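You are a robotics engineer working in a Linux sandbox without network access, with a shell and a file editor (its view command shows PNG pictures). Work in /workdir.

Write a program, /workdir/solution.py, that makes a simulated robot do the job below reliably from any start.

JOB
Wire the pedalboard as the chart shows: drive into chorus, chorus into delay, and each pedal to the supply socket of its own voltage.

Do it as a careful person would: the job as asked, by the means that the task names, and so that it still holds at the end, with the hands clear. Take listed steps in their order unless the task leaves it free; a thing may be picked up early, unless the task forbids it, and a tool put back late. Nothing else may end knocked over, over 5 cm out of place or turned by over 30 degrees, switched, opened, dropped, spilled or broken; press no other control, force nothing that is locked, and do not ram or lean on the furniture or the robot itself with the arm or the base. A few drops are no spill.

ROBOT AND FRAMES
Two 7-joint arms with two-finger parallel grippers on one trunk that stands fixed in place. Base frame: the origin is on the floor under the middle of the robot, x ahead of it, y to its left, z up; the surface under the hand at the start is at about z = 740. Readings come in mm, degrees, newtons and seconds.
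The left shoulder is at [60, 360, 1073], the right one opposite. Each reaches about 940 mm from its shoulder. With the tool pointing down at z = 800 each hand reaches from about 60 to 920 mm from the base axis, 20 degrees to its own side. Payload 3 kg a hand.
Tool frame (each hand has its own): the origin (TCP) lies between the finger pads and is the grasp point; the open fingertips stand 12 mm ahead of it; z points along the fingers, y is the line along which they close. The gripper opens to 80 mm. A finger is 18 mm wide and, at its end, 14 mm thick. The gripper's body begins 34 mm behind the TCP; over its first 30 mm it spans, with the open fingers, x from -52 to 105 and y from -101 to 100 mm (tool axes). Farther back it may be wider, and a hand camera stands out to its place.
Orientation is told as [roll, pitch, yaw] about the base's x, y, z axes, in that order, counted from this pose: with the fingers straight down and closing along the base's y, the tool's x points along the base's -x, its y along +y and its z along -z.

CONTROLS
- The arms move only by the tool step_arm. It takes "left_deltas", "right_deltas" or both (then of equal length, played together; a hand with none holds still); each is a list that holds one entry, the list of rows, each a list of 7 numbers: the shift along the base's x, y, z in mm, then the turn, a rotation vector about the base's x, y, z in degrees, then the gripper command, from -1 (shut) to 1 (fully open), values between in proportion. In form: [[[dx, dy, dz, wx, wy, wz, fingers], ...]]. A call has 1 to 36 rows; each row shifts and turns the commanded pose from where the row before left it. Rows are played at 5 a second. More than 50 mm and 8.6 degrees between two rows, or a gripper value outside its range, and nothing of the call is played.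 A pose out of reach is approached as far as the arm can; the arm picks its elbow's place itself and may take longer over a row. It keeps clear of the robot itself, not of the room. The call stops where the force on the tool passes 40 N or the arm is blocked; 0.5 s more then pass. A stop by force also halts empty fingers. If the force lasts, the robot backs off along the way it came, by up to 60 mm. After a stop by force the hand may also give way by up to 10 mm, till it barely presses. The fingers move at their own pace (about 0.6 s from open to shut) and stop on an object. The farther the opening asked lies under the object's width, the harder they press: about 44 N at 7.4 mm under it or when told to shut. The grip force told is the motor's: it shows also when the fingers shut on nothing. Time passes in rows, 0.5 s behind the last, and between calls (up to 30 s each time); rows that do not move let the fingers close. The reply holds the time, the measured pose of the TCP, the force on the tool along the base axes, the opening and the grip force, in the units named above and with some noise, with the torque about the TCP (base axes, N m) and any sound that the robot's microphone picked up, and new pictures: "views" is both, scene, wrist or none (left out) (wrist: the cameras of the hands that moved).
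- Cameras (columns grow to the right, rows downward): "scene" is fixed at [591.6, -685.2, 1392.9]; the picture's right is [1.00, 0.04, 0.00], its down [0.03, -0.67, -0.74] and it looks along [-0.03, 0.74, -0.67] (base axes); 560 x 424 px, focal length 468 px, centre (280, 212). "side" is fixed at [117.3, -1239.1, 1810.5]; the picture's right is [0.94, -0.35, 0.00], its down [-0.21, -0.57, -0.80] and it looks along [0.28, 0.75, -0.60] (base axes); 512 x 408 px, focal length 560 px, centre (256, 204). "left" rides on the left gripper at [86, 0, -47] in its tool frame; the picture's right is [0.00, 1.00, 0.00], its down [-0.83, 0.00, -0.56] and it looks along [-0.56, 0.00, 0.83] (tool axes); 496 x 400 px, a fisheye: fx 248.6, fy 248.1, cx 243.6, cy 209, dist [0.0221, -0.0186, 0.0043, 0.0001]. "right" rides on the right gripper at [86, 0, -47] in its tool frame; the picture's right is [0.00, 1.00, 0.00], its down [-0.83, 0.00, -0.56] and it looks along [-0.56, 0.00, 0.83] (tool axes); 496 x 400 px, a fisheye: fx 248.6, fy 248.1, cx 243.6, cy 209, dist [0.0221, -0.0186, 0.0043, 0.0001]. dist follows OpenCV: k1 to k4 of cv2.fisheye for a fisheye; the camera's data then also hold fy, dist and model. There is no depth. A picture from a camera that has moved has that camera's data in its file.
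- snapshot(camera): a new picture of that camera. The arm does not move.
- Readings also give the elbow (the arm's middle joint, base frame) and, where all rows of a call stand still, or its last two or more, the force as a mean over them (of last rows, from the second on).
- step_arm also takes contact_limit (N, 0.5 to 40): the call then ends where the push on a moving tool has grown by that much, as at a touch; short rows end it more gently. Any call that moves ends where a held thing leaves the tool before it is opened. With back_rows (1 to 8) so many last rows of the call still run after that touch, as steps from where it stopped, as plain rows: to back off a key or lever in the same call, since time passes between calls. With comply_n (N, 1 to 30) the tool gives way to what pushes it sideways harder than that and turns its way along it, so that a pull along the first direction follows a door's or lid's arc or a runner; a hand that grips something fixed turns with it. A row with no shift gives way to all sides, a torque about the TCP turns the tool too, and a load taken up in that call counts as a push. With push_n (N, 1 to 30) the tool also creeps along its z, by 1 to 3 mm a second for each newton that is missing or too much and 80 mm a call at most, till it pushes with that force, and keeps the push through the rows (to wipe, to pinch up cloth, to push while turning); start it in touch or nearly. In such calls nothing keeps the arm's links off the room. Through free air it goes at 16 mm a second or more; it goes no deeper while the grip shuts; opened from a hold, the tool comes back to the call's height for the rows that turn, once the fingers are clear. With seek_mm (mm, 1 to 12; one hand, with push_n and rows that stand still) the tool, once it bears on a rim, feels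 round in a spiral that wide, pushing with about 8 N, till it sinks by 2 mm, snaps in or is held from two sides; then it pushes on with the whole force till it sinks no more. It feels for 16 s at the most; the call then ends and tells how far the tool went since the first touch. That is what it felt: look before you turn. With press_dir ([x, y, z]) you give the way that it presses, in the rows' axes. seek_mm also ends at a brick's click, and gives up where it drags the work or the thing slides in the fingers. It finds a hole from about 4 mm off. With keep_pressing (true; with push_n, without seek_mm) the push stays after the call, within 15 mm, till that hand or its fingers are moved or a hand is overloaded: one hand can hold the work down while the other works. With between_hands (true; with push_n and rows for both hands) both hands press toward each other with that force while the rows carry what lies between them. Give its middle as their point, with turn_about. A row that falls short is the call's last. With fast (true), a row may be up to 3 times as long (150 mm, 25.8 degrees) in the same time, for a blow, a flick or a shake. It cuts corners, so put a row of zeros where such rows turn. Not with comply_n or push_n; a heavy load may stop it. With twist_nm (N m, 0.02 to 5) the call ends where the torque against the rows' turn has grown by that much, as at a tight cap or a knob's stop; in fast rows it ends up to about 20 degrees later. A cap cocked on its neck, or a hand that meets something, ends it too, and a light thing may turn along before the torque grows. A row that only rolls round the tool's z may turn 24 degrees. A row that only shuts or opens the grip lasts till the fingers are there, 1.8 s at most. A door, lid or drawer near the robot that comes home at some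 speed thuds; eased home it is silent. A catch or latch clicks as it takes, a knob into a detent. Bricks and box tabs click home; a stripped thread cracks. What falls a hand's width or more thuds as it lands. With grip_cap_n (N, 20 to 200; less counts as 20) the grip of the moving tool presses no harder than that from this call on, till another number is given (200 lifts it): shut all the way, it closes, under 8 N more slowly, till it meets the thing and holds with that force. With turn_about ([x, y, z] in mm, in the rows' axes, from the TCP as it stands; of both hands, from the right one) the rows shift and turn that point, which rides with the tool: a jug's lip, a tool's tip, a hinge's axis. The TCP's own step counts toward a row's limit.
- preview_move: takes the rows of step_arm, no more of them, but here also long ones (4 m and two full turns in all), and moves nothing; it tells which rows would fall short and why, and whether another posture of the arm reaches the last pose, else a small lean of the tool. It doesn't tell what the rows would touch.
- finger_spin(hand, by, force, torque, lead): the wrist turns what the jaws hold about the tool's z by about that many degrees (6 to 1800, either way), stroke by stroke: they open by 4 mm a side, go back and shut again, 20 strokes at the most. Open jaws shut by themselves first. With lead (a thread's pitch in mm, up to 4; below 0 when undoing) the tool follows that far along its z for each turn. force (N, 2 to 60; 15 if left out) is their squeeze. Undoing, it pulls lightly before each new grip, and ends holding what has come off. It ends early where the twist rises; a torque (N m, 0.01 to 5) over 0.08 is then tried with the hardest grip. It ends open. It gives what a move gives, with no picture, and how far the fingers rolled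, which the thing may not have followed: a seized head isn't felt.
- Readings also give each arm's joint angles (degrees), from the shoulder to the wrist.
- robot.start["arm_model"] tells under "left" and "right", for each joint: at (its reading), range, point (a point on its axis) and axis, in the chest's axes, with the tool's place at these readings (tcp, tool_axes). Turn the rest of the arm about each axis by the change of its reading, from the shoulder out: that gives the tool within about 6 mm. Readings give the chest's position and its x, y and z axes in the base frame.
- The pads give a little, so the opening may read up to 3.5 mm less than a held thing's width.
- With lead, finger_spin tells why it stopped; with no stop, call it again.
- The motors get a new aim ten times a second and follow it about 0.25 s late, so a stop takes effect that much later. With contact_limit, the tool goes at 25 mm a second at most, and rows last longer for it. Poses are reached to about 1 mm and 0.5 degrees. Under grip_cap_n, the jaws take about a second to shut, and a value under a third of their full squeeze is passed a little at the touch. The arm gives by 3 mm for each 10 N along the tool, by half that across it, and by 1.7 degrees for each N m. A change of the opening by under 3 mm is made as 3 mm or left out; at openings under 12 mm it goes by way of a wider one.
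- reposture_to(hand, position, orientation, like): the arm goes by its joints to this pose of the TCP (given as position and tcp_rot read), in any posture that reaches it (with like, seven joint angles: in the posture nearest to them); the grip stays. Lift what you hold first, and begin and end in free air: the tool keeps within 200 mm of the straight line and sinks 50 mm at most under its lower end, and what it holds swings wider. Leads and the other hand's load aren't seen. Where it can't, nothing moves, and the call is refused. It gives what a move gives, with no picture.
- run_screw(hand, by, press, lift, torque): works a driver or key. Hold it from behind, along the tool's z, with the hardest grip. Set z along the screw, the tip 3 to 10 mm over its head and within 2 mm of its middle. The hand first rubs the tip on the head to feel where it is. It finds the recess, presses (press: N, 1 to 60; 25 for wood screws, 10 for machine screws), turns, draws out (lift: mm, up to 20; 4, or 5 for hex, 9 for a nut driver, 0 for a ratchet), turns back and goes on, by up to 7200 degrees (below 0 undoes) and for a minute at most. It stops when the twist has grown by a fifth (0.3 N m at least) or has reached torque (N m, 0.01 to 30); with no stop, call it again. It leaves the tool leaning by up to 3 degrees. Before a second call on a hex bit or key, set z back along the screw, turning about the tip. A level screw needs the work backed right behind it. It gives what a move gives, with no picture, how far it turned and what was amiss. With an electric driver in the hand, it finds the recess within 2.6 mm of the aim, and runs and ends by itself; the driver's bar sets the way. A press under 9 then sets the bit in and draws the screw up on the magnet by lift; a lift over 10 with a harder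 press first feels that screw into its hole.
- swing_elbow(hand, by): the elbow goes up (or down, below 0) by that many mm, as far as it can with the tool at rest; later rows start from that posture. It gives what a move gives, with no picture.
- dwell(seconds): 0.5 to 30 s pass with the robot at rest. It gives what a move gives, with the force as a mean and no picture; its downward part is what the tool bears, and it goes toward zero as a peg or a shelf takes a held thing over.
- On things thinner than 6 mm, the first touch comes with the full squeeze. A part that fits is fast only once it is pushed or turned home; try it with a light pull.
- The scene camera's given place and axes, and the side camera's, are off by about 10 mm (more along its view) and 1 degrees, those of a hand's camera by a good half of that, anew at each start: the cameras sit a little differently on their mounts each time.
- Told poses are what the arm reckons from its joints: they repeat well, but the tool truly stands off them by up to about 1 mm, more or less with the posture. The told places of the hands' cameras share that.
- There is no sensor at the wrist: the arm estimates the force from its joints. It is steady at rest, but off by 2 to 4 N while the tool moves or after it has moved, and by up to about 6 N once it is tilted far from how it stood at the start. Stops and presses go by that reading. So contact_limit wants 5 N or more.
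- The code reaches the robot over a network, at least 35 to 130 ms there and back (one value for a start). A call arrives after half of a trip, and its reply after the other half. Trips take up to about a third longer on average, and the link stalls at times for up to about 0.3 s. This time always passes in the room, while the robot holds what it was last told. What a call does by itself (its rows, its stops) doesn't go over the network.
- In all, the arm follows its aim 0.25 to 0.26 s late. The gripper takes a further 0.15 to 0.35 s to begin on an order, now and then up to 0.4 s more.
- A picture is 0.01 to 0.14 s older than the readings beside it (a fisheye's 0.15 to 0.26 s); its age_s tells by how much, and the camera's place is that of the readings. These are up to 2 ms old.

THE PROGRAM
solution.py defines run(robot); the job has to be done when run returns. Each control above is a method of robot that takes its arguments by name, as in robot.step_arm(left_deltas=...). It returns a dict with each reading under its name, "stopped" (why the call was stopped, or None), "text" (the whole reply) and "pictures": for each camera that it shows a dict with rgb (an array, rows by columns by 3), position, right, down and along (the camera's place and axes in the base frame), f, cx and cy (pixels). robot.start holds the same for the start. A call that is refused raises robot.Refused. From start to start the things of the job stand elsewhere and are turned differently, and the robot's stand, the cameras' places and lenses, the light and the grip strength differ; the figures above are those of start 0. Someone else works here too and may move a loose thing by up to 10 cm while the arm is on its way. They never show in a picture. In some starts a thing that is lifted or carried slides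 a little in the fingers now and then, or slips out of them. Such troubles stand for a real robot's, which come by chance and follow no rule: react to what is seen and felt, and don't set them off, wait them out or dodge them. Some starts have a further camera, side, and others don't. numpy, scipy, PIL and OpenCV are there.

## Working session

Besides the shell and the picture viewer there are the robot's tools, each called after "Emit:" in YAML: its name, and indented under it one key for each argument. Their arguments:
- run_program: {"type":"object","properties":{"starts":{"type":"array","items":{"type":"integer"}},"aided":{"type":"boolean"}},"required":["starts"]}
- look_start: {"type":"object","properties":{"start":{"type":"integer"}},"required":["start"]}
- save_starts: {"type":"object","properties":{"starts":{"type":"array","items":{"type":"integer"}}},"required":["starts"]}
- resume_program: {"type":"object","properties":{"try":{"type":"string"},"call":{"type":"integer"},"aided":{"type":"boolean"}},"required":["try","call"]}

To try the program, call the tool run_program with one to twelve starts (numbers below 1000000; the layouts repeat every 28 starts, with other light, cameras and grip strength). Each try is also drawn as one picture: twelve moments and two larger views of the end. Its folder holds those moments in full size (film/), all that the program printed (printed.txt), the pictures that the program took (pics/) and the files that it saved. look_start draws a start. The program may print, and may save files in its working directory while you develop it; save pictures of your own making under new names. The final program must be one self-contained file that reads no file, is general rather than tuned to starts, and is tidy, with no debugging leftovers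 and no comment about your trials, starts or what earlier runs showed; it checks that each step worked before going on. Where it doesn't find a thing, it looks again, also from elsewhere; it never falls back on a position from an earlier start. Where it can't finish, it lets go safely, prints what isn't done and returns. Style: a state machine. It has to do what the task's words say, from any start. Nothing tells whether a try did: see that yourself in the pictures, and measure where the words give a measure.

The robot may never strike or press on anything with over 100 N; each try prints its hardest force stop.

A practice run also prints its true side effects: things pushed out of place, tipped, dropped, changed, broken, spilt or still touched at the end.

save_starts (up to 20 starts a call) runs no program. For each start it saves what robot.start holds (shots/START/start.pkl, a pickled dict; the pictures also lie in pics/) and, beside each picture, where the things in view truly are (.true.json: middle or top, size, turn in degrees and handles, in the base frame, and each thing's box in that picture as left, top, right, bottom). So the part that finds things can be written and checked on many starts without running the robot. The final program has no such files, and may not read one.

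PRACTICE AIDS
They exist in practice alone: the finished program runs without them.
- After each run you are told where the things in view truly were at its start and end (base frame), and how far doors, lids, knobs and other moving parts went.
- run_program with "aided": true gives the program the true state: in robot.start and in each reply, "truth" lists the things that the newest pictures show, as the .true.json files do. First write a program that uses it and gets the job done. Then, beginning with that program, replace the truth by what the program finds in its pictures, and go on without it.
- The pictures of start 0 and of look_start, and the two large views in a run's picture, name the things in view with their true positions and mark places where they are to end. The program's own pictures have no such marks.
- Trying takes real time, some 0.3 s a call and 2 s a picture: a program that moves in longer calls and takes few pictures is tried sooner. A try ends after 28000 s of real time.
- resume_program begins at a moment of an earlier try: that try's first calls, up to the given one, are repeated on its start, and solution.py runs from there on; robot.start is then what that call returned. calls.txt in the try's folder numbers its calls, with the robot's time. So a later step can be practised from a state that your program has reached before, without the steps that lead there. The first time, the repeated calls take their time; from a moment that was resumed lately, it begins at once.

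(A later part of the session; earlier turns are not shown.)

```bash
cd /workdir && cat src/g_plan.py src/d_held.py
```

```text
# ---------------------------------------------------------------- choosing a grasp and a way

BODY_GRIP = -2.5                       # where a plug is held to be plugged in, from the middle of its body
CARRY_Z = TABLE_Z + 82.0               # the fingers pass over seated plugs
CLEAR_Z = TABLE_Z + 100.0              # the whole hand passes over the knobs
OPEN_GROUND = 150.0                    # from this far out the hand may turn freely at any height
WORK_WIDTH = 425.0                     # to either side of the board's middle; other things may lie beyond
RELAYING_COST = 22.0                   # of an extra move, against the costs of awkward grasps and postures
WORST_COST = 60.0
RAKE_PITCH = -20.0
RAKE_NEAREST = 17.5                    # how near to the boxes' faces the raking fingers come down


@functools.lru_cache(maxsize=None)
def hand_points(opening):
    """Points all over the lower parts of the hand, in tool axes."""
    def fill(*ranges):
        return lattice(*(np.linspace(a, b, math.ceil(abs(b - a) / 11) + 1) for a, b in ranges))

    fingers = [fill((-length, length), side * (opening / 2 + np.array(breadth)), height)
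               for side in (-1, 1) for length, breadth, height in FINGER_SHAPE]
    return np.concatenate(fingers + [fill(x, y, (z[1] - 22, z[1])) for x, y, z in HAND_SHAPE])


def clearance(board, seated, target, opening):
    """How near the hand comes to the board, its seated plugs, the chart behind it or what lies beyond the work area."""
    low, high = board.span()
    middle = board.middle()
    bounds = np.array(board.solids(seated) + [((-400, -145), (low - 40, high + 40), (TABLE_Z, TABLE_Z + 300)),
                                              ((-400, 600), (middle - 999, middle - WORK_WIDTH), (TABLE_Z, TABLE_Z + 25))])
    points = target[:3] + hand_points(opening) @ tool_axes(*target[3:]).T
    points = np.column_stack([*board.coordinates(points), points[:, 2]])
    gaps = np.maximum(bounds[:, None, :, 0] - points, points - bounds[:, None, :, 1])
    gaps[..., 2] = points[:, 2] - bounds[:, None, 2, 1]
    return float(np.linalg.norm(np.maximum(gaps, 0), axis=-1).min())


def fingertips_down(place, yaw, pitch, z=TABLE_Z):
    """The pose over this place at which the fingertips' lowest edge is at height z."""
    lean = math.radians(abs(pitch))
    return pose([*place[:2], z + FINGERTIP * math.cos(lean) + 9 * math.sin(lean)], yaw, pitch)


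@dataclass
class Grasp:
    """A way to take a plug: how far toward its tip, how far off its heading, and with what lean of the hand."""
    plug: Plug
    ahead: float = BODY_GRIP
    skew: float = 0.0
    pitch: float = 0.0
    raised: float = 0.0                # how far above the table the plug is
    crowded: bool = False              # whether a cable lies where a finger comes down

    @property
    def direct(self):
        """Whether the plug can go into a socket as it is held."""
        return self.ahead == BODY_GRIP and abs(self.skew) <= 12 and -10 <= self.pitch <= 0

    @property
    def thickness(self):
        return self.plug.kind.diameter if self.ahead < self.plug.kind.body / 2 + 9 else 6.0

    @property
    def opening(self):
        skew = math.radians(abs(self.skew))
        return (self.thickness + 11) / math.cos(skew) + 18 * math.tan(skew)

    def pose(self, near_yaw=0.0):
        """The pose with the fingertips level with the plug's underside, wound the way that is nearest to `near_yaw`."""
        yaw = near_yaw + wrap(self.plug.heading + self.skew - near_yaw)
        return fingertips_down(self.plug.point(self.ahead), yaw, self.pitch, TABLE_Z + self.raised)

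    def awkwardness(self):
        return abs(self.pitch) / 7 + abs(self.skew) / 6 + abs(self.ahead - BODY_GRIP) / 5

    def underfoot(self, table, layer):
        """The share of the ground where the fingers come down that this layer of the map covers."""
        sides = self.opening / 2 + np.linspace(0, 14, 8)
        prints = lattice(np.linspace(-10, 10, 7), np.concatenate([sides, -sides]))
        return float(table.sample(layer, placed(prints, self.plug.point(self.ahead), self.plug.heading + self.skew)).mean())


def grasps(plug):
    return [Grasp(plug, *way) for way in itertools.product((BODY_GRIP, 6, 13, 26, 36), (0, -12, 12, -25, 25),
                                                           (0, -10, -20, 15, 30, 42)) if way[0] < plug.kind.nose - 7]


def hemmed_in(board, lead):
    """Whether a lead lies so close along the board that the hand couldn't take it once other plugs are seated."""
    sockets = list(itertools.product(BOXES, range(3)))
    return not any(grasp.awkwardness() < 11 and clearance(board, sockets, grasp.pose(), grasp.opening) > 10
                   for plug in lead.plugs for grasp in grasps(plug))


def clutter(table, centres, reach):
    """How much lies around these places; plugs count for more than cables."""
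    around = lattice(*[np.linspace(-reach, reach, 21)] * 2)
    points = np.asarray(centres)[..., None, :2] + around[np.hypot(*around.T) <= reach]
    return table.sample(table.covered, points).mean(axis=-1) + 3 * table.sample(table.bulky, points).mean(axis=-1)


@dataclass
class Plan:
    """Which hand goes to which pose, how it takes a plug there, and the way that it then goes.

    With no socket the plug is only laid elsewhere; with no grasp the fingers rake.
    """
    cost: float
    hand: str
    grasp: Grasp
    start: np.ndarray
    way: list
    socket: tuple = None
    landing: np.ndarray = None         # where the lead's other plug should come to lie


class Planner:
    """Finds the next move for one link, given the table as last seen and the sockets that are taken."""

    def __init__(self, rig, board, table, link, seated, setbacks):
        self.rig, self.board, self.table, self.seated, self.setbacks = rig, board, table, seated, setbacks
        self.kind, *self.sockets = link
        self.anchor = next((socket for socket in self.sockets if socket in seated), None)
        self.layings = {}

    def other(self, socket):
        return self.sockets[1 - self.sockets.index(socket)]

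    def side(self, first):
        """1 if the link's other socket lies to the left of this one, else -1."""
        return math.copysign(1, self.board.left(self.other(first)) - self.board.left(first))

    def setbacks_near(self, place, radius):
        return sum(np.linalg.norm(setback - place[:2]) < radius for setback in self.setbacks)

    def grasp_cost(self, grasp):
        """The cost of what is in the way of a grasp, and of earlier failures with it."""
        room = clearance(self.board, self.seated, grasp.pose(), grasp.opening)
        if room < 5:
            return np.inf
        return (max(14 - room, 0) + 45 * grasp.underfoot(self.table, self.table.covered)
                + 250 * grasp.underfoot(self.table, self.table.bulky)
                + 6 * self.setbacks_near(grasp.pose(), 10) + 12 * self.setbacks_near(grasp.plug.centre, 40))

    def front(self, socket, pitch):
        """The pose at carrying height from which a held plug is lowered in front of its socket."""
        return pose(self.board.place(self.kind.nose + 14, self.board.left(socket), CARRY_Z), self.board.yaw, pitch)

    def socket_strain(self, hand, socket, pitch):
        """A patch plug may lie tipped, which the hand makes up for by leaning."""
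        home = self.board.place(self.kind.body / 2, self.board.left(socket), TABLE_Z + SOCKET_HEIGHT + 8)
        return self.rig.strain(hand, pose(home, self.board.yaw, pitch + (7 if self.kind is PATCH else 0)))

    def course(self, socket, turn, length):
        """Place and heading of a cable `length` from its seated plug, if it bends by `turn` to the left of the board."""
        steps = (np.arange(40) + 0.5) * length / 40
        headings = self.board.yaw + 180 - turn * np.minimum(steps / min(0.6 * self.kind.cable, 260), 1)
        start = self.board.place(self.kind.body + self.kind.relief, self.board.left(socket), TABLE_Z)
        return start + sum(map(unit, headings)) * length / 40, headings[-1]

    def second_start(self, first, grasp):
        """The grasp's pose, so wound that the lead's second plug swings round to its socket without a loop."""
        return grasp.pose(self.board.yaw + 135 * self.side(first))

    def second_way(self, first, start):
        """From above the lead's second plug round to the front of its socket, with slack in the cable."""
        board, side, way = self.board, self.side(first), []
        if side * (start[5] - board.yaw) > 120:
            radius = 0.9 * self.kind.cable / (math.pi / 2)
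            place = board.place(max(37 + radius, OPEN_GROUND), board.left(first) + side * (radius + 15), CARRY_Z)
            way.append(pose(place, board.yaw + 90 * side, start[4]))
        return way + [self.front(self.other(first), start[4])]

    def second_cost(self, first, hand, grasp):
        start = self.second_start(first, grasp)
        return (self.socket_strain(hand, self.other(first), grasp.pitch)
                + self.rig.strain(hand, start, *self.second_way(first, start)[:-1]))

    def laying(self, hand, socket, pitch):
        """The best way to hoist a lead by one plug and lay it out toward this socket: cost, way, other plug's place."""
        if (hand, socket, pitch) in self.layings:
            return self.layings[hand, socket, pitch]
        kind, best = self.kind, (np.inf, None, None)
        for turn in self.side(socket) * np.array([15, 30, 45, 60, 75, 90]):
            landing, heading = self.course(socket, turn, kind.cable + kind.heel)
            out, left = self.board.coordinates(landing)
            if not OPEN_GROUND + 15 < out < 360 or abs(left - self.board.middle()) > WORK_WIDTH - 75:
                continue
            way = []
            for share in np.linspace(1, 0.2, 5):
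                place, along = self.course(socket, turn, share * (kind.cable - 65))
                height = CARRY_Z + (kind.cable + kind.nose - 35) * share ** 1.3
                target = pose(place + (height - TABLE_Z) * UP, along - 180, pitch)
                target[5] = np.clip(target[5], *np.add(self.rig.yaw_range(hand, target), (25, -25)))
                way.append(target)
            second = min(self.second_cost(socket, other, Grasp(Plug(kind, landing[:2], heading + error, 1), pitch=lean))
                         + abs(lean) / 7 for other in HANDS for lean in (0, -10)
                         for error in [12 * self.side(socket) * SIDE[other] * (SIDE[other] == self.side(socket))])
            cost = (self.rig.strain(hand, *way) / 3 + self.socket_strain(hand, socket, pitch) + min(second, 25)
                    + 25 * clutter(self.table, landing, 50) + max(230 - out, 0) / 30 + 6 * self.setbacks_near(landing, 30))
            if cost < best[0]:
                best = (cost, way + [self.front(socket, pitch)], landing[:2])
        self.layings[hand, socket, pitch] = best
        return best

    def easiest_start(self, hand, grasp):
        return grasp.pose(np.mean(self.rig.yaw_range(hand, grasp.pose())))

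    def insertions(self, grasp):
        """The plans that take a plug to a socket with this grasp, costed without the grasp itself."""
        for hand in HANDS:
            if self.anchor:
                start = self.second_start(self.anchor, grasp)
                yield Plan(self.second_cost(self.anchor, hand, grasp), hand, grasp, start,
                           self.second_way(self.anchor, start), self.other(self.anchor))
                continue
            start = self.easiest_start(hand, grasp)
            for socket in self.sockets:
                cost, way, landing = self.laying(hand, socket, grasp.pitch)
                yield Plan(cost + self.rig.strain(hand, start), hand, grasp, start, way, socket, landing)

    def resting_place(self, hand, grasp, start):
        """The pose at which to lay a held plug down, clear of other things and handy for its socket, or None."""
        board, kind = self.board, self.kind
        spots = lattice(np.arange(OPEN_GROUND, 340, 20), board.middle() + np.arange(-340, 341, 20), range(-100, 101, 25))
        centres = board.origin[:2] - spots[:, :1] * board.inward[:2] + spots[:, 1:2] * board.along[:2]
        headings, shifts = start[5] + spots[:, 2], centres - start[:2]
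        distances = np.linalg.norm(shifts, axis=1)
        costs = (distances / 60 + np.abs(spots[:, 2]) / 25 + np.maximum(-shifts @ unit(start[5])[:2], 0) / 60
                 + 60 * clutter(self.table, centres, 36) + 20 * (distances < 45))
        if self.anchor:
            out, aside = spots[:, 0] - kind.body - kind.relief, spots[:, 1] - board.left(self.anchor)
            natural = board.yaw + 180 - 1.6 * np.degrees(np.arctan2(aside, out))
            costs += np.abs(wrap(headings - natural)) / 8 + np.abs(np.hypot(out, aside) / kind.cable - 0.9) * 15
            costs[np.hypot(out, aside) > kind.cable] = np.inf
        for number in np.argsort(costs)[:400]:
            laid = Plug(kind, centres[number], wrap(headings[number]), 1.0)
            target = Grasp(laid, grasp.ahead, 0.0, grasp.pitch).pose(headings[number])
            if (np.isfinite(costs[number]) and self.rig.strain(hand, target) < 4
                    and any(plan.cost < 30 for lean in (0, -10) for plan in self.insertions(Grasp(laid, pitch=lean)))):
                return target
        return None

    def plans(self, plugs):
        """Plans for these plugs, the best first: straight into a socket, or else to a better place on the table."""
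        plans = []
        for plug in plugs:
            own = np.clip(self.board.coordinates(plug.centre)[0], 0, 300) / 100 + 30 * max(0.9 - plug.score, 0)
            for grasp in grasps(plug):
                cost = own + grasp.awkwardness() + self.grasp_cost(grasp)
                if cost > WORST_COST:
                    continue
                options = list(self.insertions(grasp)) if grasp.direct else []
                for hand in HANDS:
                    start = self.easiest_start(hand, grasp)
                    options.append(Plan(RELAYING_COST + self.rig.strain(hand, start), hand, grasp, start, []))
                plans += [replace(plan, cost=cost + plan.cost) for plan in options if cost + plan.cost < WORST_COST]
        for plan in sorted(plans, key=lambda plan: plan.cost)[:30]:
            if plan.socket is None:
                target = self.resting_place(plan.hand, plan.grasp, plan.start)
                if target is None:
                    continue
                plan.way = [at_height(target, CARRY_Z), target]
            yield plan

    def regrips(self, socket, gap, lay_out):
        """Plans that take a plug which stands `gap` out of its socket, and put it back, after a new laying or at once."""
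        board, kind, plans = self.board, self.kind, []
        plug = Plug(kind, board.place(kind.body / 2 + gap, board.left(socket), 0)[:2], board.yaw, 1.0)
        for hand, pitch in itertools.product(HANDS, (0, -10)):
            cost, way, landing = (self.laying(hand, socket, pitch) if lay_out else
                                  (self.socket_strain(hand, socket, pitch), [self.front(socket, pitch)], None))
            grasp = Grasp(plug, pitch=pitch, raised=SOCKET_HEIGHT - kind.diameter / 2)
            plans.append(Plan(cost + grasp.awkwardness(), hand, grasp, grasp.pose(), way, socket, landing))
        return sorted((plan for plan in plans if np.isfinite(plan.cost)), key=lambda plan: plan.cost)

    def rakings(self, leads):
        """Plans that put the shut fingers down on the board's side of a lead, near a plug, and draw it outward."""
        board, plans = self.board, []
        for lead in leads:
            kind, centres = lead.plugs[0].kind, np.array([plug.centre for plug in lead.plugs])
            bodies = np.array([plug.point(ahead) for plug in lead.plugs for ahead in (-12, 0, 12)])
            points = np.concatenate([bodies, lead.course])
            outs, lefts = board.coordinates(points)
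            edges = outs - np.repeat([kind.diameter / 2, kind.gauge / 2], [len(bodies), len(lead.course)])
            for point, left in zip(points, lefts):
                gap = edges[np.abs(lefts - left) < 15].min() - RAKE_NEAREST
                out = RAKE_NEAREST + max(gap - 14, 0)
                stroke = max(OPEN_GROUND + 10 - out, 80)
                start = fingertips_down(board.place(out, left, 0), board.yaw, RAKE_PITCH, TABLE_Z + 1)
                end = shifted(start, stroke * (0.25 * np.sign(lefts.mean() - left) * board.along - board.inward))
                if out + stroke > 330 or min(clearance(board, self.seated, p, 0.0) for p in (start, end)) < 2:
                    continue
                cost = (max(10 - gap, 0) + abs(np.linalg.norm(centres - point, axis=1).min() - 50) / 15
                        + 3 * self.setbacks_near(start, 20))
                plans += [Plan(cost + self.rig.strain(hand, start, end), hand, None, start, [end]) for hand in HANDS]
        return sorted((plan for plan in plans if plan.cost < WORST_COST), key=lambda plan: plan.cost)

    def withdrawal(self, start):
        """Up a little and straight away from the board, so that the cable comes out from under its edge."""
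        out = self.board.coordinates(start[:3])[0]
        if out >= OPEN_GROUND - 20:
            return [at_height(start, CARRY_Z)]
        raised = at_height(start, max(start[2], TABLE_Z + 55))
        return [raised, at_height(shifted(raised, (out - OPEN_GROUND + 20) * self.board.inward), CARRY_Z)]


def held_patch_plug(view):
    """How a patch plug sits in the fingers, from the two red rims of its body; None if they aren't seen.

    Returns the body's middle in the tool's axes and the angle by which the pin points up.
    """
    red, green, blue = (view.rgb[..., k].astype(np.float32) for k in range(3))
    redness = np.maximum(np.minimum(red - green, red - 2 * green + blue), 4)
    rear, front = np.radians(np.linspace(-50, 10, 7)), np.radians(np.linspace(20, 65, 7))
    around = np.concatenate([rear, np.pi - rear, front, np.pi - front])
    lengthwise = np.repeat([1, -1], len(around) // 2) * (PATCH.body / 2 - 1.7)        # the rims are rounded

    def contrast(image, trials, width):
        tilt = np.radians(trials[:, 3:])
        total = 0.0
        for sign in (1, -1):
            radius = PATCH.diameter / 2 + 0.1 - sign * width
            down = -radius * np.sin(around)
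            local = np.stack(np.broadcast_arrays(lengthwise * np.cos(tilt) - down * np.sin(tilt), radius * np.cos(around),
                                                 lengthwise * np.sin(tilt) + down * np.cos(tilt)), axis=-1)
            pixels = view.project(view.tcp + (local + trials[:, None, :3]) @ view.tool.T)
            total += sign * ndimage.map_coordinates(image, [pixels[..., 1], pixels[..., 0]], order=1)
        return total.mean(axis=1)

    trials = lattice(range(-10, 9), (-1, 0, 1), range(1, 14), range(-27, 19, 3))
    best = trials[contrast(cv2.GaussianBlur(redness / (redness + 25), (0, 0), 2.0), trials, 1.2).argmax()]
    smooth = cv2.GaussianBlur(redness, (0, 0), 0.9)
    fit = minimize(lambda x: -contrast(smooth, x[None], 0.5)[0], best, method="Nelder-Mead",
                   options={"initial_simplex": best + np.vstack([np.zeros(4), np.diag([1, 0.5, 1, 2])])})
    LOG.fit = fit.fun  #DEV
    return (fit.x[:3] * [1, 0, 1], fit.x[3] + 1.0) if -fit.fun > 12 else None
```

```bash
cd /workdir && cat src/c_table.py
```

```text
# ---------------------------------------------------------------- the leads on the table

@dataclass(frozen=True)
class Kind:
    """The sizes of a kind of lead. A plug is a pin, a round body and a tapered relief, which the cable leaves."""
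    name: str
    diameter: float
    pin: float
    cable: float
    gauge: float
    body: float = 27.0
    relief: float = 10.0

    @property
    def nose(self):
        return self.body / 2 + self.pin

    @property
    def heel(self):
        return self.body / 2 + self.relief


PATCH = Kind("patch", diameter=14.0, pin=30.0, cable=190.0, gauge=4.7)
POWER = Kind("power", diameter=11.0, pin=9.5, cable=450.0, gauge=3.7)
UNSEEN_LEAD = 45.0                     # the cost of leaving a lead unexplained, against the costs of traced cables


@dataclass(eq=False)
class Plug:
    """A plug as seen from above: the middle of its body and the heading of its pin."""
    kind: Kind
    centre: np.ndarray
    heading: float
    score: float

    def point(self, ahead):
        return self.centre + ahead * unit(self.heading)[:2]


def outline(view, corners):
    """The convex outline in the picture of a box, given by its eight corners in binary order."""
    blend = np.linspace(0, 1, 5)[:, None]
    edges = [corners[a] + blend * (corners[a | bit] - corners[a]) for a in range(8) for bit in (1, 2, 4)]
    return cv2.convexHull(np.round(view.project(np.concatenate(edges))).astype(np.int32))


def open_sight(view, board, seated):
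    """The pixels that show neither the lens's rim, nor the own hand, nor the board with its seated plugs."""
    rows, columns = view.rgb.shape[:2]
    mask = np.zeros((rows, columns), np.uint8)
    cv2.circle(mask, np.round(view.centre).astype(int), int(1.03 * view.focal[0]), 255, -1)
    mask[:2], mask[:, :2], mask[:, -2:], mask[-60:] = 0, 0, 0, 0
    half = view.opening / 2
    for side, (length, breadth, height) in itertools.product((-1, 1), FINGER_SHAPE):
        corners = lattice((-length - 2, length + 2), side * (half + np.add(breadth, (-3, 3))), np.add(height, (-2, 3)))
        cv2.fillConvexPoly(mask, outline(view, view.tcp + corners @ view.tool.T), 0)
    for outs, lefts, heights in board.solids(seated):
        cuts = np.linspace(*lefts, math.ceil(np.ptp(lefts) / 32) + 1)
        for piece in zip(cuts, cuts[1:]):
            corners = np.array([board.place(*corner) for corner in itertools.product(outs, piece, heights)])
            if np.linalg.norm(corners.mean(axis=0)[:2] - view.position[:2]) < 500:
                cv2.fillConvexPoly(mask, outline(view, corners), 0)
    return mask


class Map:
    """A level plane seen from above, pieced together from views: how black and how red it is at each place."""

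    def __init__(self, views, board, seated, low, high, step, height):
        self.low, self.step = np.array(low, float), step
        shape = np.ceil((np.array(high) - low) / step).astype(int)
        self.rgb = np.zeros((*shape, 3), np.uint8)  #DEV
        self.black, self.red = np.zeros(shape, np.float32), np.zeros(shape, np.float32)
        nearest = np.full(shape, np.inf, np.float32)
        for view in views:
            first = np.clip((view.position[:2] - 400 - self.low) / step, 0, shape - 1).astype(int)
            last = np.clip((view.position[:2] + 400 - self.low) / step, first + 1, shape).astype(int)
            window = np.s_[first[0]:last[0], first[1]:last[1]]
            grid = plane_grid([*(self.low + first * step), TABLE_Z + height], [step, 0, 0], [0, step, 0],
                              *(last - first))
            layers = view.resample(grid, np.dstack([view.rgb, open_sight(view, board, seated)]))
            rgb, seen = layers[..., :3], layers[..., 3] > 250
            border = cv2.distanceTransform(seen.astype(np.uint8), cv2.DIST_L2, 3) * step
            distance = np.linalg.norm(grid[..., :2] - view.position[:2], axis=-1) + 25 * np.maximum(12 - border, 0)
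            better = seen & (distance < nearest[window])
            self.rgb[window][better] = rgb[better]  #DEV
            for whole, part in zip((nearest, self.black, self.red), (distance, *self._classify(rgb, seen))):
                whole[window][better] = part[better]
        self.seen = np.isfinite(nearest).astype(np.float32)
        self.covered = np.maximum(self.black, self.red)
        self.bulky = cv2.morphologyEx(self.covered, cv2.MORPH_OPEN, self._disc(7))

    def _disc(self, diameter):
        return cv2.getStructuringElement(cv2.MORPH_ELLIPSE, (int(diameter / self.step) | 1,) * 2)

    def _classify(self, rgb, seen):
        """Black is what has no colour and is much darker than the table right around it, so that shadows don't count."""
        red, green, blue = (cv2.GaussianBlur(rgb[..., k].astype(np.float32), (0, 0), 0.6) for k in range(3))
        level = np.round(green).astype(np.uint8)
        ground = cv2.morphologyEx(cv2.medianBlur(level * seen, 3), cv2.MORPH_CLOSE, self._disc(27)).astype(np.float32)
        floor = cv2.erode(np.where(seen, level, 255).astype(np.uint8), self._disc(7))
        black = np.clip(((ground - green) / np.maximum(ground - floor, 0.4 * ground + 3) - 0.35) / 0.45, 0, 1)
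        redness = np.clip(((red - 2 * green + blue) / (red + 20) - 0.05) / 0.4, 0, 1)
        warmth = (red - green * (red[seen].sum() + 1) / (green[seen].sum() + 1)) / (red + 20)
        return black * np.clip(np.minimum(1 - 2 * redness, (0.22 - warmth) / 0.1), 0, 1), redness

    def colour(self, kind):
        return self.red if kind is PATCH else self.black

    def sample(self, layer, points):
        index = (np.asarray(points)[..., :2] - self.low) / self.step
        return ndimage.map_coordinates(layer, np.moveaxis(index, -1, 0), order=1, cval=0.4)

    def points(self, mask):
        return np.argwhere(mask) * self.step + self.low


def placed(shape, centres, headings):
    """The points of a flat shape for each pair of centre and heading."""
    angle = np.radians(np.asarray(headings, float))[..., None]
    x = shape[:, 0] * np.cos(angle) - shape[:, 1] * np.sin(angle)
    y = shape[:, 0] * np.sin(angle) + shape[:, 1] * np.cos(angle)
    return np.asarray(centres)[..., None, :2] + np.stack([x, y], axis=-1)


def plug_likeness(table, kind, centres, headings, margin):
    """How well a plug's outline fits at these places: its colour inside it, and something else around it."""
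    half, radius = kind.body / 2, kind.diameter / 2
    lengthwise = np.linspace(margin - half, half - margin, 6)
    parts = ((lattice(lengthwise, [margin - radius, 0, radius - margin]), 1.0),
             (lattice([-half - 3, -half - 7, -half - 12], [0]), 0.3),
             (lattice(lengthwise, [radius + margin + 0.5]), -0.25),
             (lattice(lengthwise, [-radius - margin - 0.5]), -0.25),
             (lattice([half + margin + 1, half + margin + 5, half + 14], [1.5 - radius, 0, radius - 1.5]), -0.4),
             (lattice([-half - 5, -half - 9], [-radius - 0.5, radius + 0.5]), -0.15))
    layer = table.colour(kind) + 0.4 * (1 - table.seen)
    return sum(weight * table.sample(layer, placed(shape, centres, headings)).mean(axis=-1)
               for shape, weight in parts) / 1.3


def polish_plug(table, plug, margin):
    """The plug moved to where its outline fits best."""
    centre, heading, score = plug.centre, plug.heading, plug.score
    for size in (1.5, 1.0, 0.6, 0.3):
        steps = np.array(list(itertools.product((-2, -1, 0, 1, 2), repeat=3))) * size
        centres, headings = placed(steps[:, :2], centre, heading), heading + 2.5 * steps[:, 2]
        scores = plug_likeness(table, plug.kind, centres, headings, margin)
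        weights = np.exp((scores - scores.max()) / 0.006)
        weights /= weights.sum()
        centre, heading, score = weights @ centres, weights @ headings, scores.max()
    return Plug(plug.kind, centre, wrap(heading), float(score))


def overlap(plug, other):
    x, y = placed((plug.centre - other.centre)[None], [0, 0], -other.heading)[0]
    return abs(x) < plug.kind.body and abs(y) < 0.7 * plug.kind.diameter


def find_plugs(table, kind, margin=2.0, least=0.55):
    """All that looks like a loose plug of this kind, the best first; a doubtful one is listed both ways round."""
    solid = (table.colour(kind) > 0.5).astype(np.uint8)
    depth = cv2.distanceTransform(solid, cv2.DIST_L2, 5) * table.step
    ridge = depth > cv2.dilate(depth, None) - table.step / 2
    seeds = table.points(ridge & (depth > 0.3 * kind.diameter))
    if not len(seeds):
        return []
    seeds = seeds[np.unique(np.round(seeds / 2.5), axis=0, return_index=True)[1]]
    headings = np.arange(0, 360, 10.0)
    scores = plug_likeness(table, kind, seeds[:, None], headings[None], margin)
    rough, plugs = [], []
    for seed, turn in zip(*np.unravel_index(np.argsort(-scores, axis=None), scores.shape)):
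        if scores[seed, turn] < least - 0.12 or len(rough) >= 30:
            break
        if all(np.linalg.norm(seeds[seed] - other.centre) > 12 or abs(wrap(headings[turn] - other.heading)) > 90
               for other in rough):
            rough.append(Plug(kind, seeds[seed], headings[turn], 0.0))
    for plug in sorted((polish_plug(table, plug, margin) for plug in rough), key=lambda plug: -plug.score):
        rivals = [other for other in plugs if overlap(plug, other)]
        if plug.score > least and all(abs(wrap(plug.heading - other.heading)) > 90 and other.score < plug.score + 0.2
                                      for other in rivals):
            plugs.append(plug)
    return plugs[:20]


def without_parallax(plug, view):
    """Seen from behind or ahead, the end of a round body seems shifted lengthwise."""
    slope = (plug.centre - view.position[:2]) @ unit(plug.heading)[:2] / (view.position[2] - TABLE_Z)
    return Plug(plug.kind, plug.point(-0.35 * plug.kind.diameter * slope), plug.heading, plug.score)


def seat_gap(level, board, kind, socket):
    """How far a plug stands out of its socket, by where its body ends on a map at that height; None if it is gone."""
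    gaps, flank = np.arange(-4, kind.pin + 3, 0.5), kind.diameter / 2 - 1.3
    ends = np.array([board.place(kind.body + gap, board.left(socket), 0) for gap in gaps])
    body, behind = (level.sample(level.colour(kind), placed(lattice(way * np.arange(1, 7), (-flank, flank)), ends,
                                                            board.yaw)).mean(axis=-1) for way in (1, -1))
    step = body - behind
    LOG.step = step.max()  #DEV
    return float(gaps[step.argmax()]) if step.max() > 0.55 else None


class Trace:
    """All likely courses of the cable that leaves a plug, grown step by step along its colour."""
    STEP = 6.0
    TURNS = np.array([0, -3, 3, -7, 7, -12, 12, -19, 19], float)

    def __init__(self, table, miss, plug, beam=350):
        points, angles, costs = plug.point(-plug.kind.heel)[None], np.array([plug.heading + 180]), np.zeros(1)
        self.layers = [(points, angles, costs, None)]
        for _ in range(int(plug.kind.cable / self.STEP) + 5):
            parents = np.repeat(np.arange(len(costs)), len(self.TURNS))
            turns = np.tile(self.TURNS, len(costs))
            angles = angles[parents] + turns
            strides = self.STEP * np.stack([np.cos(np.radians(angles)), np.sin(np.radians(angles))], axis=1)
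            points = points[parents] + strides
            costs = (costs[parents] + (turns / 22) ** 2 + 0.5 * table.sample(miss, points)
                     + 0.5 * table.sample(miss, points - strides / 2))
            order = np.argsort(costs)
            cells = np.round(np.column_stack([points / 2.5, angles % 360 / 8])[order]).astype(np.int64)
            keep = order[np.sort(np.unique(cells @ [1 << 30, 1 << 10, 1], return_index=True)[1])[:beam]]
            points, angles, costs = points[keep], angles[keep], costs[keep]
            self.layers.append((points, angles, costs, parents[keep]))
            if costs[0] > 0.7 * UNSEEN_LEAD:
                break

    def best(self, closing_cost):
        """The cheapest course, where closing_cost(length, points, headings) is added for ending there."""
        totals = [costs + closing_cost(k * self.STEP, points, angles)
                  for k, (points, angles, costs, _) in enumerate(self.layers)]
        last = int(np.argmin([total.min() for total in totals]))
        index, course = int(totals[last].argmin()), []
        for points, _, _, parents in self.layers[last::-1]:
            course.append(points[index])
            index = None if parents is None else parents[index]
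        return float(totals[last].min()), np.array(course[::-1])

    def to_plug(self, plug):
        """Cost and course if the cable ends in this loose plug."""
        def closing(length, points, angles):
            gap = placed(points - plug.point(-plug.kind.heel), [0, 0], -plug.heading)
            return ((gap[:, 1] / 4) ** 2 + (np.maximum(np.abs(gap[:, 0]) - self.STEP, 0) / 4) ** 2
                    + (wrap(angles - plug.heading) / 35) ** 2 + ((length - gap[:, 0] - plug.kind.cable) / 9) ** 2)
        return self.best(closing)

    def to_socket(self, kind, heel):
        """Cost and course if the cable rises to a seated plug's heel; that raised part isn't traced."""
        def closing(length, points, angles):
            rest, gap = kind.cable - length, heel[:2] - points
            distance, bearing = np.linalg.norm(gap, axis=1), np.degrees(np.arctan2(gap[:, 1], gap[:, 0]))
            return (((distance - 0.85 * rest) / 18) ** 2 + (wrap(angles - bearing) / 50) ** 2
                    + (0.02 * rest if 70 <= rest <= 110 else 1e3))
        return self.best(closing)

    def to_nowhere(self, kind):
        """Cost and course if the cable's other end isn't seen."""
        return self.best(lambda length, *_: 0.3 * abs(kind.cable - length))


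def miss_costs(table, kind):
    """What it costs a traced cable to pass each place: nothing on the middle of its colour, little where hidden."""
    own = cv2.GaussianBlur(table.colour(kind), (0, 0), 1.0 / table.step)
    other = table.colour(POWER if kind is PATCH else PATCH)
    cover = np.maximum(cv2.dilate(1 - table.seen, None, iterations=2), 0.9 * cv2.dilate(other, None))
    return np.minimum(1.6 * np.clip(1 - own / 0.8, 0, 1), 1.6 - 1.25 * cover).astype(np.float32)


@dataclass(eq=False)
class Lead:
    """A loose lead: those of its plugs that are seen, the course of its cable, and how ill all that fits the map."""
    plugs: tuple
    course: np.ndarray
    cost: float


class Tangle:
    """The loose plugs of one kind on a map, and the ways in which cables may join them."""

    def __init__(self, table, kind):
        self.kind, self.plugs = kind, find_plugs(table, kind)
        miss = miss_costs(table, kind)
        self.traces = traces = {plug: Trace(table, miss, plug) for plug in self.plugs}
        leads = [self._lead((plug,), *traces[plug].to_nowhere(kind), 35, 14) for plug in self.plugs]
        for a, b in itertools.combinations(self.plugs, 2):
            if np.linalg.norm(a.centre - b.centre) < kind.cable + 2 * kind.heel + 25 and not overlap(a, b):
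                leads.append(self._lead((a, b), *min(traces[a].to_plug(b), traces[b].to_plug(a), key=by_cost), 50))
        self.leads = sorted((lead for lead in leads if lead.cost < UNSEEN_LEAD), key=lambda lead: lead.cost)[:40]

    @staticmethod
    def _lead(plugs, misfit, course, worst_misfit, extra=0.0):
        return Lead(plugs, course, sum(100 * (0.85 - plug.score) for plug in plugs) + min(misfit, worst_misfit) + extra)

    def explain(self, count, taken=(), start=0):
        """The least cost of so many loose leads that share no plug with each other or with `taken`, and those leads."""
        best = (count * UNSEEN_LEAD, [])
        for number, lead in enumerate(self.leads[start:] if count else (), start):
            if not any(overlap(plug, other) for plug in lead.plugs for other in taken):
                cost, others = self.explain(count - 1, taken + lead.plugs, number + 1)
                best = min(best, (lead.cost + cost, [lead] + others), key=by_cost)
        return best

    def tethered_plug(self, heel, loose_leads, suspicion):
        """The plug that ends the lead which hangs from the seated plug with this heel; None if that isn't clear.

        The other plugs have to be explained as the ends of `loose_leads` further leads. `suspicion` is an extra cost of
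        taking a plug for the tethered one.
        """
        choices = [(UNSEEN_LEAD + self.explain(loose_leads)[0], None)]
        for plug in self.plugs:
            lead = self._lead((plug,), *self.traces[plug].to_socket(self.kind, heel), 35, suspicion(plug))
            choices.append((lead.cost + self.explain(loose_leads, (plug,))[0], plug))
        choices.sort(key=by_cost)
        LOG.choices = choices  #DEV
        least, best = choices[0]
        rivals = [cost for cost, plug in choices[1:] if not (plug and best and overlap(plug, best))]
        return best if min(rivals, default=np.inf) > least + 8 else None
```

```bash
cd /workdir && cat src/e_rig.py src/z_dev.py src/f_survey.py
```

```text
# ---------------------------------------------------------------- the arms

WRIST_BACK, WRIST_ASIDE = 207.0, 88.0      # the wrist's centre, from the TCP: along the tool and across it
ARM_STRETCH = (235.0, 712.0)               # from the shoulder to the wrist's centre


def pose(position, yaw=0.0, pitch=0.0, roll=0.0):
    """A tool pose as six numbers. The yaw isn't wrapped, so it also tells which way round the wrist stands."""
    return np.array([*position, roll, pitch, yaw], float)


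def camera_pose(position, yaw=0.0, pitch=0.0, roll=0.0):
    """The tool pose that puts the hand's camera at this position."""
    return pose(np.asarray(position, float) - tool_axes(roll, pitch, yaw) @ CAMERA_IN_TOOL, yaw, pitch, roll)


def shifted(start, shift):
    return start + np.concatenate([shift, np.zeros(3)])


def at_height(start, z):
    return shifted(start, (z - start[2]) * UP)


class Rig:
    """Moves the two arms through poses and takes their pictures."""

    def __init__(self, robot):
        self.robot = robot
        self.reading = robot.start
        self.mounts = {hand: np.zeros(6) for hand in HANDS}
        self.aim = {hand: pose(self.reading[hand + "_position"], *self.reading[hand + "_tcp_rot"][::-1])
                    for hand in HANDS}
        self.opening = {hand: 80.0 for hand in HANDS}
        self.sounds = ""
        model = robot.start["arm_model"]
        self.shoulder = {hand: np.add(self.reading["chest position"], model[hand]["point"][0]) for hand in HANDS}
        self.wrist_range = {hand: sorted(SIDE[hand] * np.array(model[hand]["range"][-1])) for hand in HANDS}

    def pose(self, hand):
        roll, pitch, yaw = self.reading[hand + "_tcp_rot"]
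        return pose(self.reading[hand + "_position"], self.aim[hand][5] + wrap(yaw - self.aim[hand][5]), pitch, roll)

    def width(self, hand):
        return self.reading[hand + "_width"]

    def heard(self, sound):
        """Whether this sound was heard since it was last asked for."""
        found, self.sounds = sound in self.sounds, self.sounds.replace(sound, "")
        return found

    def _posture(self, hand, target):
        """How far the arm is stretched at this pose, and in which direction."""
        approach = tool_axes(*target[3:])[:, 2]
        wrist = target[:3] - WRIST_BACK * approach - self.shoulder[hand]
        across = wrist - approach * (wrist @ approach)
        return (np.linalg.norm(wrist - WRIST_ASIDE * across / np.linalg.norm(across)),
                math.degrees(math.atan2(wrist[1], wrist[0])))

    def yaw_range(self, hand, target):
        bearing = self._posture(hand, target)[1]
        return bearing + self.wrist_range[hand][0] + 3, bearing + self.wrist_range[hand][1] - 3

    def strain(self, hand, *targets):
        """A cost that grows near the arm's limits and is infinite beyond them."""
        total = 0.0
        for target in targets:
            stretch, (low, high) = self._posture(hand, target)[0], self.yaw_range(hand, target)
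            spare_turn = min(target[5] - low, high - target[5])
            if spare_turn < -1e-6 or not ARM_STRETCH[0] < stretch < ARM_STRETCH[1]:
                return np.inf
            total += max(stretch - ARM_STRETCH[1] + 35, 0) / 7 + max(25 - spare_turn, 0) / 6
        return total

    def _rows(self, hand, poses):
        rows = []
        for before, after in zip(poses, poses[1:]):
            turn = Rotation.from_matrix(tool_axes(*after[3:]) @ tool_axes(*before[3:]).T).as_rotvec(degrees=True)
            rows.append([float(x) for x in (*(after[:3] - before[:3]), *turn, self.opening[hand] / 40.0 - 1.0)])
        return rows

    def _trace(self, hand, waypoints, stride, turn):
        """Poses one row apart along straight lines through the waypoints."""
        poses = [self.aim[hand]]
        for target in waypoints:
            change = target - poses[-1]
            count = math.ceil(max(np.linalg.norm(change[:3]) / stride, np.linalg.norm(change[3:]) / turn, 1e-6))
            poses += list(np.linspace(poses[-1], target, count + 1)[1:])
        return poses

    def move(self, paths, stride=45.0, rest=1, **options):
        """Takes each named hand through its waypoints, then rests some rows. Returns why it stopped early, or None."""
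        traces = {hand: self._trace(hand, waypoints, stride, 8.0) for hand, waypoints in paths.items()}
        length = max(len(trace) for trace in traces.values()) + rest
        traces = {hand: trace + trace[-1:] * (length - len(trace)) for hand, trace in traces.items()}
        for first in range(0, length - 1, 36):
            pieces = {hand: trace[first:first + 37] for hand, trace in traces.items()}
            deltas = {hand + "_deltas": [self._rows(hand, piece)] for hand, piece in pieces.items()}
            self.reading = self.robot.step_arm(**deltas, views="none", **options)
            self.sounds += " " + str(self.reading.get("heard") or "")
            stopped = self.reading["stopped"]
            for hand, piece in pieces.items():
                gaps = [np.linalg.norm(step[:3] - self.reading[hand + "_position"])
                        + abs(wrap(step[5] - self.reading[hand + "_tcp_rot"][2])) for step in piece]
                if not options and gaps[-1] > 12:
                    stopped = stopped or "the arm fell short"
                self.aim[hand] = piece[-1]
                if stopped or "push_n" in options:
                    self.aim[hand] = piece[int(np.argmin(gaps))]       # for the winding of the yaw
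                    self.aim[hand] = self.pose(hand)
            LOG.move(self, paths, options, stopped)  #DEV
            if stopped:
                return stopped
        return None

    def travel(self, paths, stride=45.0, rest=1):
        """A move through free air."""
        stopped = self.move(paths, stride, rest)
        if stopped:
            raise Trouble(stopped)

    def straighten_elbow(self, hand):
        """Brings back an elbow that has wandered to the side. The hand must be high in free air."""
        joints, aim = self.reading[hand + "_joint angles"], self.aim[hand]
        if abs(joints[2]) > 11:
            bearing = SIDE[hand] * -self._posture(hand, aim)[1]
            like = [bearing, 20, 0, joints[3], 0, 70, bearing + SIDE[hand] * aim[5]]
            try:
                self.reading = self.robot.reposture_to(hand=hand, position=aim[:3].tolist(), like=like,
                                                       orientation=aim[3:].tolist())
            except self.robot.Refused:
                self.reading = self.robot.swing_elbow(hand=hand, by=150)
            if abs(joints[2]) > 30 or abs(self.reading[hand + "_joint angles"][2]) > 9: LOG.say("repost", hand=hand, a=joints, b=self.reading[hand + "_joint angles"])  #DEV

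    def set_fingers(self, hand, opening):
        self.opening[hand] = opening
        self.move({hand: []}, rest=5)

    def reaches(self, hand, waypoints):
        """Whether the arm can follow these waypoints from where it stands."""
        rows = self._rows(hand, self._trace(hand, waypoints, 1000.0, 120.0))
        try:
            reply = self.robot.preview_move(**{hand + "_deltas": [rows]})
        except self.robot.Refused:
            return False
        LOG.note("preview", text=reply["text"], hand=hand, waypoints=waypoints)  #DEV
        return "fall short" not in reply["text"]

    def view(self, hand, reply):
        return View(hand, reply["pictures"][hand], self.mounts[hand], self.pose(hand), self.width(hand))

    def look(self, hand):
        view = self.view(hand, self.robot.snapshot(camera=hand))
        LOG.look(self, view)  #DEV
        return view

    def look_from(self, poses):
        """Takes the hands to these poses, lets them settle and returns their pictures."""
        self.travel({hand: [target] for hand, target in poses.items()}, rest=4)
        return [self.look(hand) for hand in poses]


import pickle, time
np.set_printoptions(suppress=True,precision=1,linewidth=200)
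class _Log:
    def __init__(s): s.tag=''; s.f=None; s.t0=time.time(); s.truth=None; s.time=0; s.txt=None; s.calls=0
    def _w(s,item):
        if s.f is None: s.f=open('log.pkl','wb')
        pickle.dump(item,s.f); s.f.flush()
    def say(s,name,**kw):
        if s.txt is None: s.txt=open('log.txt','w')
        f=lambda v: '%.1f'%v if isinstance(v,float) else '('+' '.join(map(f,v))+')' if isinstance(v,(tuple,list)) else str(v)
        s.txt.write('%3d %4.0f %4.0f %s %s\n'%(s.calls,s.time,time.time()-s.t0,name,' '.join(k+'='+f(v) for k,v in kw.items()))); s.txt.flush()
    def move(s,rig,paths,options,stopped=None):
        r=rig.reading; s.time=r['time_s']
        s._w(dict(kind='move',tag=s.tag,call=s.calls,paths=paths,options=options,stopped=stopped,reading={k:v for k,v in r.items() if k not in('pictures',)}))
        if r.get('heard') and s.tag!='insert': s.say('HEARD',tag=s.tag,what=r['heard'])
        if stopped and not options: s.say('STOP',tag=s.tag,why=stopped[:150])
    def look(s,rig,view):
        s._w(dict(kind='look',tag=s.tag,call=s.calls,hand=view.hand,picture=view.picture,mount=rig.mounts[view.hand].copy(),pose=rig.pose(view.hand),width=rig.width(view.hand),time=rig.reading['time_s'],truth=s.truth))
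    def note(s,name,**kw):
        s._w(dict(kind='note',name=name,tag=s.tag,call=s.calls,**kw))
        if name=='preview' and 'short' in kw['text']: s.say('preview',t=kw['text'][:110])
    def P(s,p): return '%.0f,%.0f@%.0f:%.2f'%(*p.centre,p.heading,p.score)
    def enough(s): return s.time>800 or s.calls>480
    def survey(s,job,link,free,plugs,wanted):
        ch=s.choices if job.planner.anchor else []
        s.note('survey',link=(link[0].name,*link[1:]),seated=set(job.seated),free=free,untouched=[(p.centre,p.heading) for p in job.untouched],expected=job.expected,setbacks=list(job.setbacks))
        s.say('survey',link=link[0].name,n=len(plugs),plugs=[s.P(p) for p in wanted],costs=[float(c[0]) for c in ch[:3]],exp=job.expected)
    def plan(s,job):
        p=job.plan; g=p.grasp
        if g is None: return s.say('PLAN RAKE',hand=p.hand,a=p.start,b=p.way[0],cost=float(p.cost))
        s.say('PLAN',hand=p.hand,plug=s.P(g.plug),g=(g.ahead,g.skew,g.pitch),yaw=float(p.start[5]),to=p.socket or p.way[-1],cost=float(p.cost))
    def close(s,job,found):
        s.note('close',plug=(job.plan.grasp.plug.kind.name,job.plan.grasp.plug.centre,job.plan.grasp.plug.heading))
        s.say('close',found=[s.P(p) for p in found])
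    def end(s): s.say('end',real=time.time()-s.t0,cpu=time.process_time())
    def wrap(s,robot):
        class P:
            def __getattr__(_,n):
                f=getattr(robot,n)
                if n not in('snapshot','step_arm','preview_move','reposture_to','swing_elbow'): return f
                def g(**k):
                    s.calls+=1; r=f(**k)
                    if n=='snapshot': s.truth=r.get('truth')
                    return r
                return g
        return P()
LOG=_Log()


# ---------------------------------------------------------------- finding the board

# Camera stands for the calibration, about a socket: (distance in front, height above, yaw, pitch, roll).
CALIBRATION_STANDS = ((140, 135, 0, 0, 0), (135, 135, 42, 0, 0), (135, 135, -42, 0, 0), (105, 165, 0, 25, 0),
                      (135, 140, 0, 5, 22), (135, 140, 0, 5, -22), (165, 110, 0, -15, 0), (125, 92, 0, 0, 0))


def search_pedals(rig):
    """Rough places of the pedals, from the first pictures or else from other viewpoints."""
    views = [rig.view(hand, rig.robot.start) for hand in HANDS]
    for x, y in ((560, 200), (480, 330), (640, 200)):
        places = spot_pedals(views)
        if places:
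            return places
        views = rig.look_from({hand: pose([x, SIDE[hand] * y, 1060]) for hand in HANDS})
    return spot_pedals(views)


def first_board(rig, pedals):
    """A first estimate of the board from the rows of sockets, and the views that gave it."""
    ends = sorted(pedals.values(), key=lambda place: place[1])
    middle = np.mean(ends, axis=0)
    along = unit(90)
    views, places = [], {box: [] for box in BOXES}
    for shift, back in ((-55, 190), (55, 190), (-150, 160), (0, 150)):
        views += rig.look_from({hand: camera_pose(middle + [-back, shift + SIDE[hand] * 165, back])
                                for hand in HANDS})
        for view in views[-2:]:
            for box, trio in find_socket_rows(find_holes(view, middle, along), along).items():
                place = locate_row(view, trio)
                if abs(place[2] - middle[2]) < 30 and abs(place[0] - middle[0]) < 70:
                    places[box].append((np.linalg.norm(place - view.position), place))
        if all(places.values()):
            nearest = {box: min(places[box], key=by_cost)[1] for box in BOXES}
            origin = np.mean(list(nearest.values()), axis=0)
            origin[2] = middle[2]
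            line = np.array(list(nearest.values()))
            yaw = -math.degrees(math.atan(np.polyfit(line[:, 1], line[:, 0], 1)[0]))
            return Board(origin, yaw, {box: (nearest[box] - origin) @ unit(yaw + 90) for box in BOXES}), views
    return None, views


def calibration_views(rig, board):
    """Pictures of the outer boxes from many sides, and a close one of the inner boxes."""
    order = sorted(BOXES, key=board.offsets.get)
    outer, inner = {"left": order[3], "right": order[0]}, {"left": order[2], "right": order[1]}
    views = []
    for out, height, yaw, pitch, roll in CALIBRATION_STANDS:
        stand = -out * unit(board.yaw + yaw) + height * UP - 1.5 * roll * board.along
        views += rig.look_from({hand: camera_pose(board.socket(outer[hand], 1) - SIDE[hand] * 15 * board.along + stand,
                                                  board.yaw + yaw, pitch, roll) for hand in HANDS})
    for hand in HANDS:
        aims = {other: board.socket(outer[other], 1) + SIDE[other] * 50 * board.along for other in HANDS}
        aims[hand] = board.socket(inner[hand], 1) + SIDE[hand] * 25 * board.along
        rig.move({other: [camera_pose(aims[other] - 140 * board.inward + 110 * UP, board.yaw)] for other in HANDS},
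                 rest=4)
        views.append(rig.look(hand))
    return views


def calibrate(views, board, mounts):
    """The board and the camera mounts that explain these views, with the errors of the sightings."""
    sightings = []
    for view in views:
        rows = find_socket_rows(find_holes(view, board.origin, board.along), board.along)
        for box, trio in rows.items():
            if np.linalg.norm(locate_row(view, trio) - board.socket(box, 1)) < 45:
                sightings += [(view, box, index, hole[0]) for index, hole in enumerate(trio)]
    if len(sightings) < 36:
        raise Trouble("too few sockets were seen")
    board, mounts, _ = adjust(sightings, board, mounts)
    sightings = []
    for view in views:
        view.set_mount(mounts[view.hand])
        holes = find_holes(view, board.origin, board.along)
        for box, index in itertools.product(BOXES, range(3)):
            socket = board.socket(box, index)
            if np.linalg.norm(socket - view.position) < 260:
                sightings += [(view, box, index, hole[0]) for hole in holes
                              if hole[2] == box and np.linalg.norm(hole[1] - socket) < 3.0]
    if any(sum(view.hand == hand for view, *_ in sightings) < 18 for hand in HANDS):
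        raise Trouble("the sightings of the sockets don't agree")
    return adjust(sightings, board, mounts)
```

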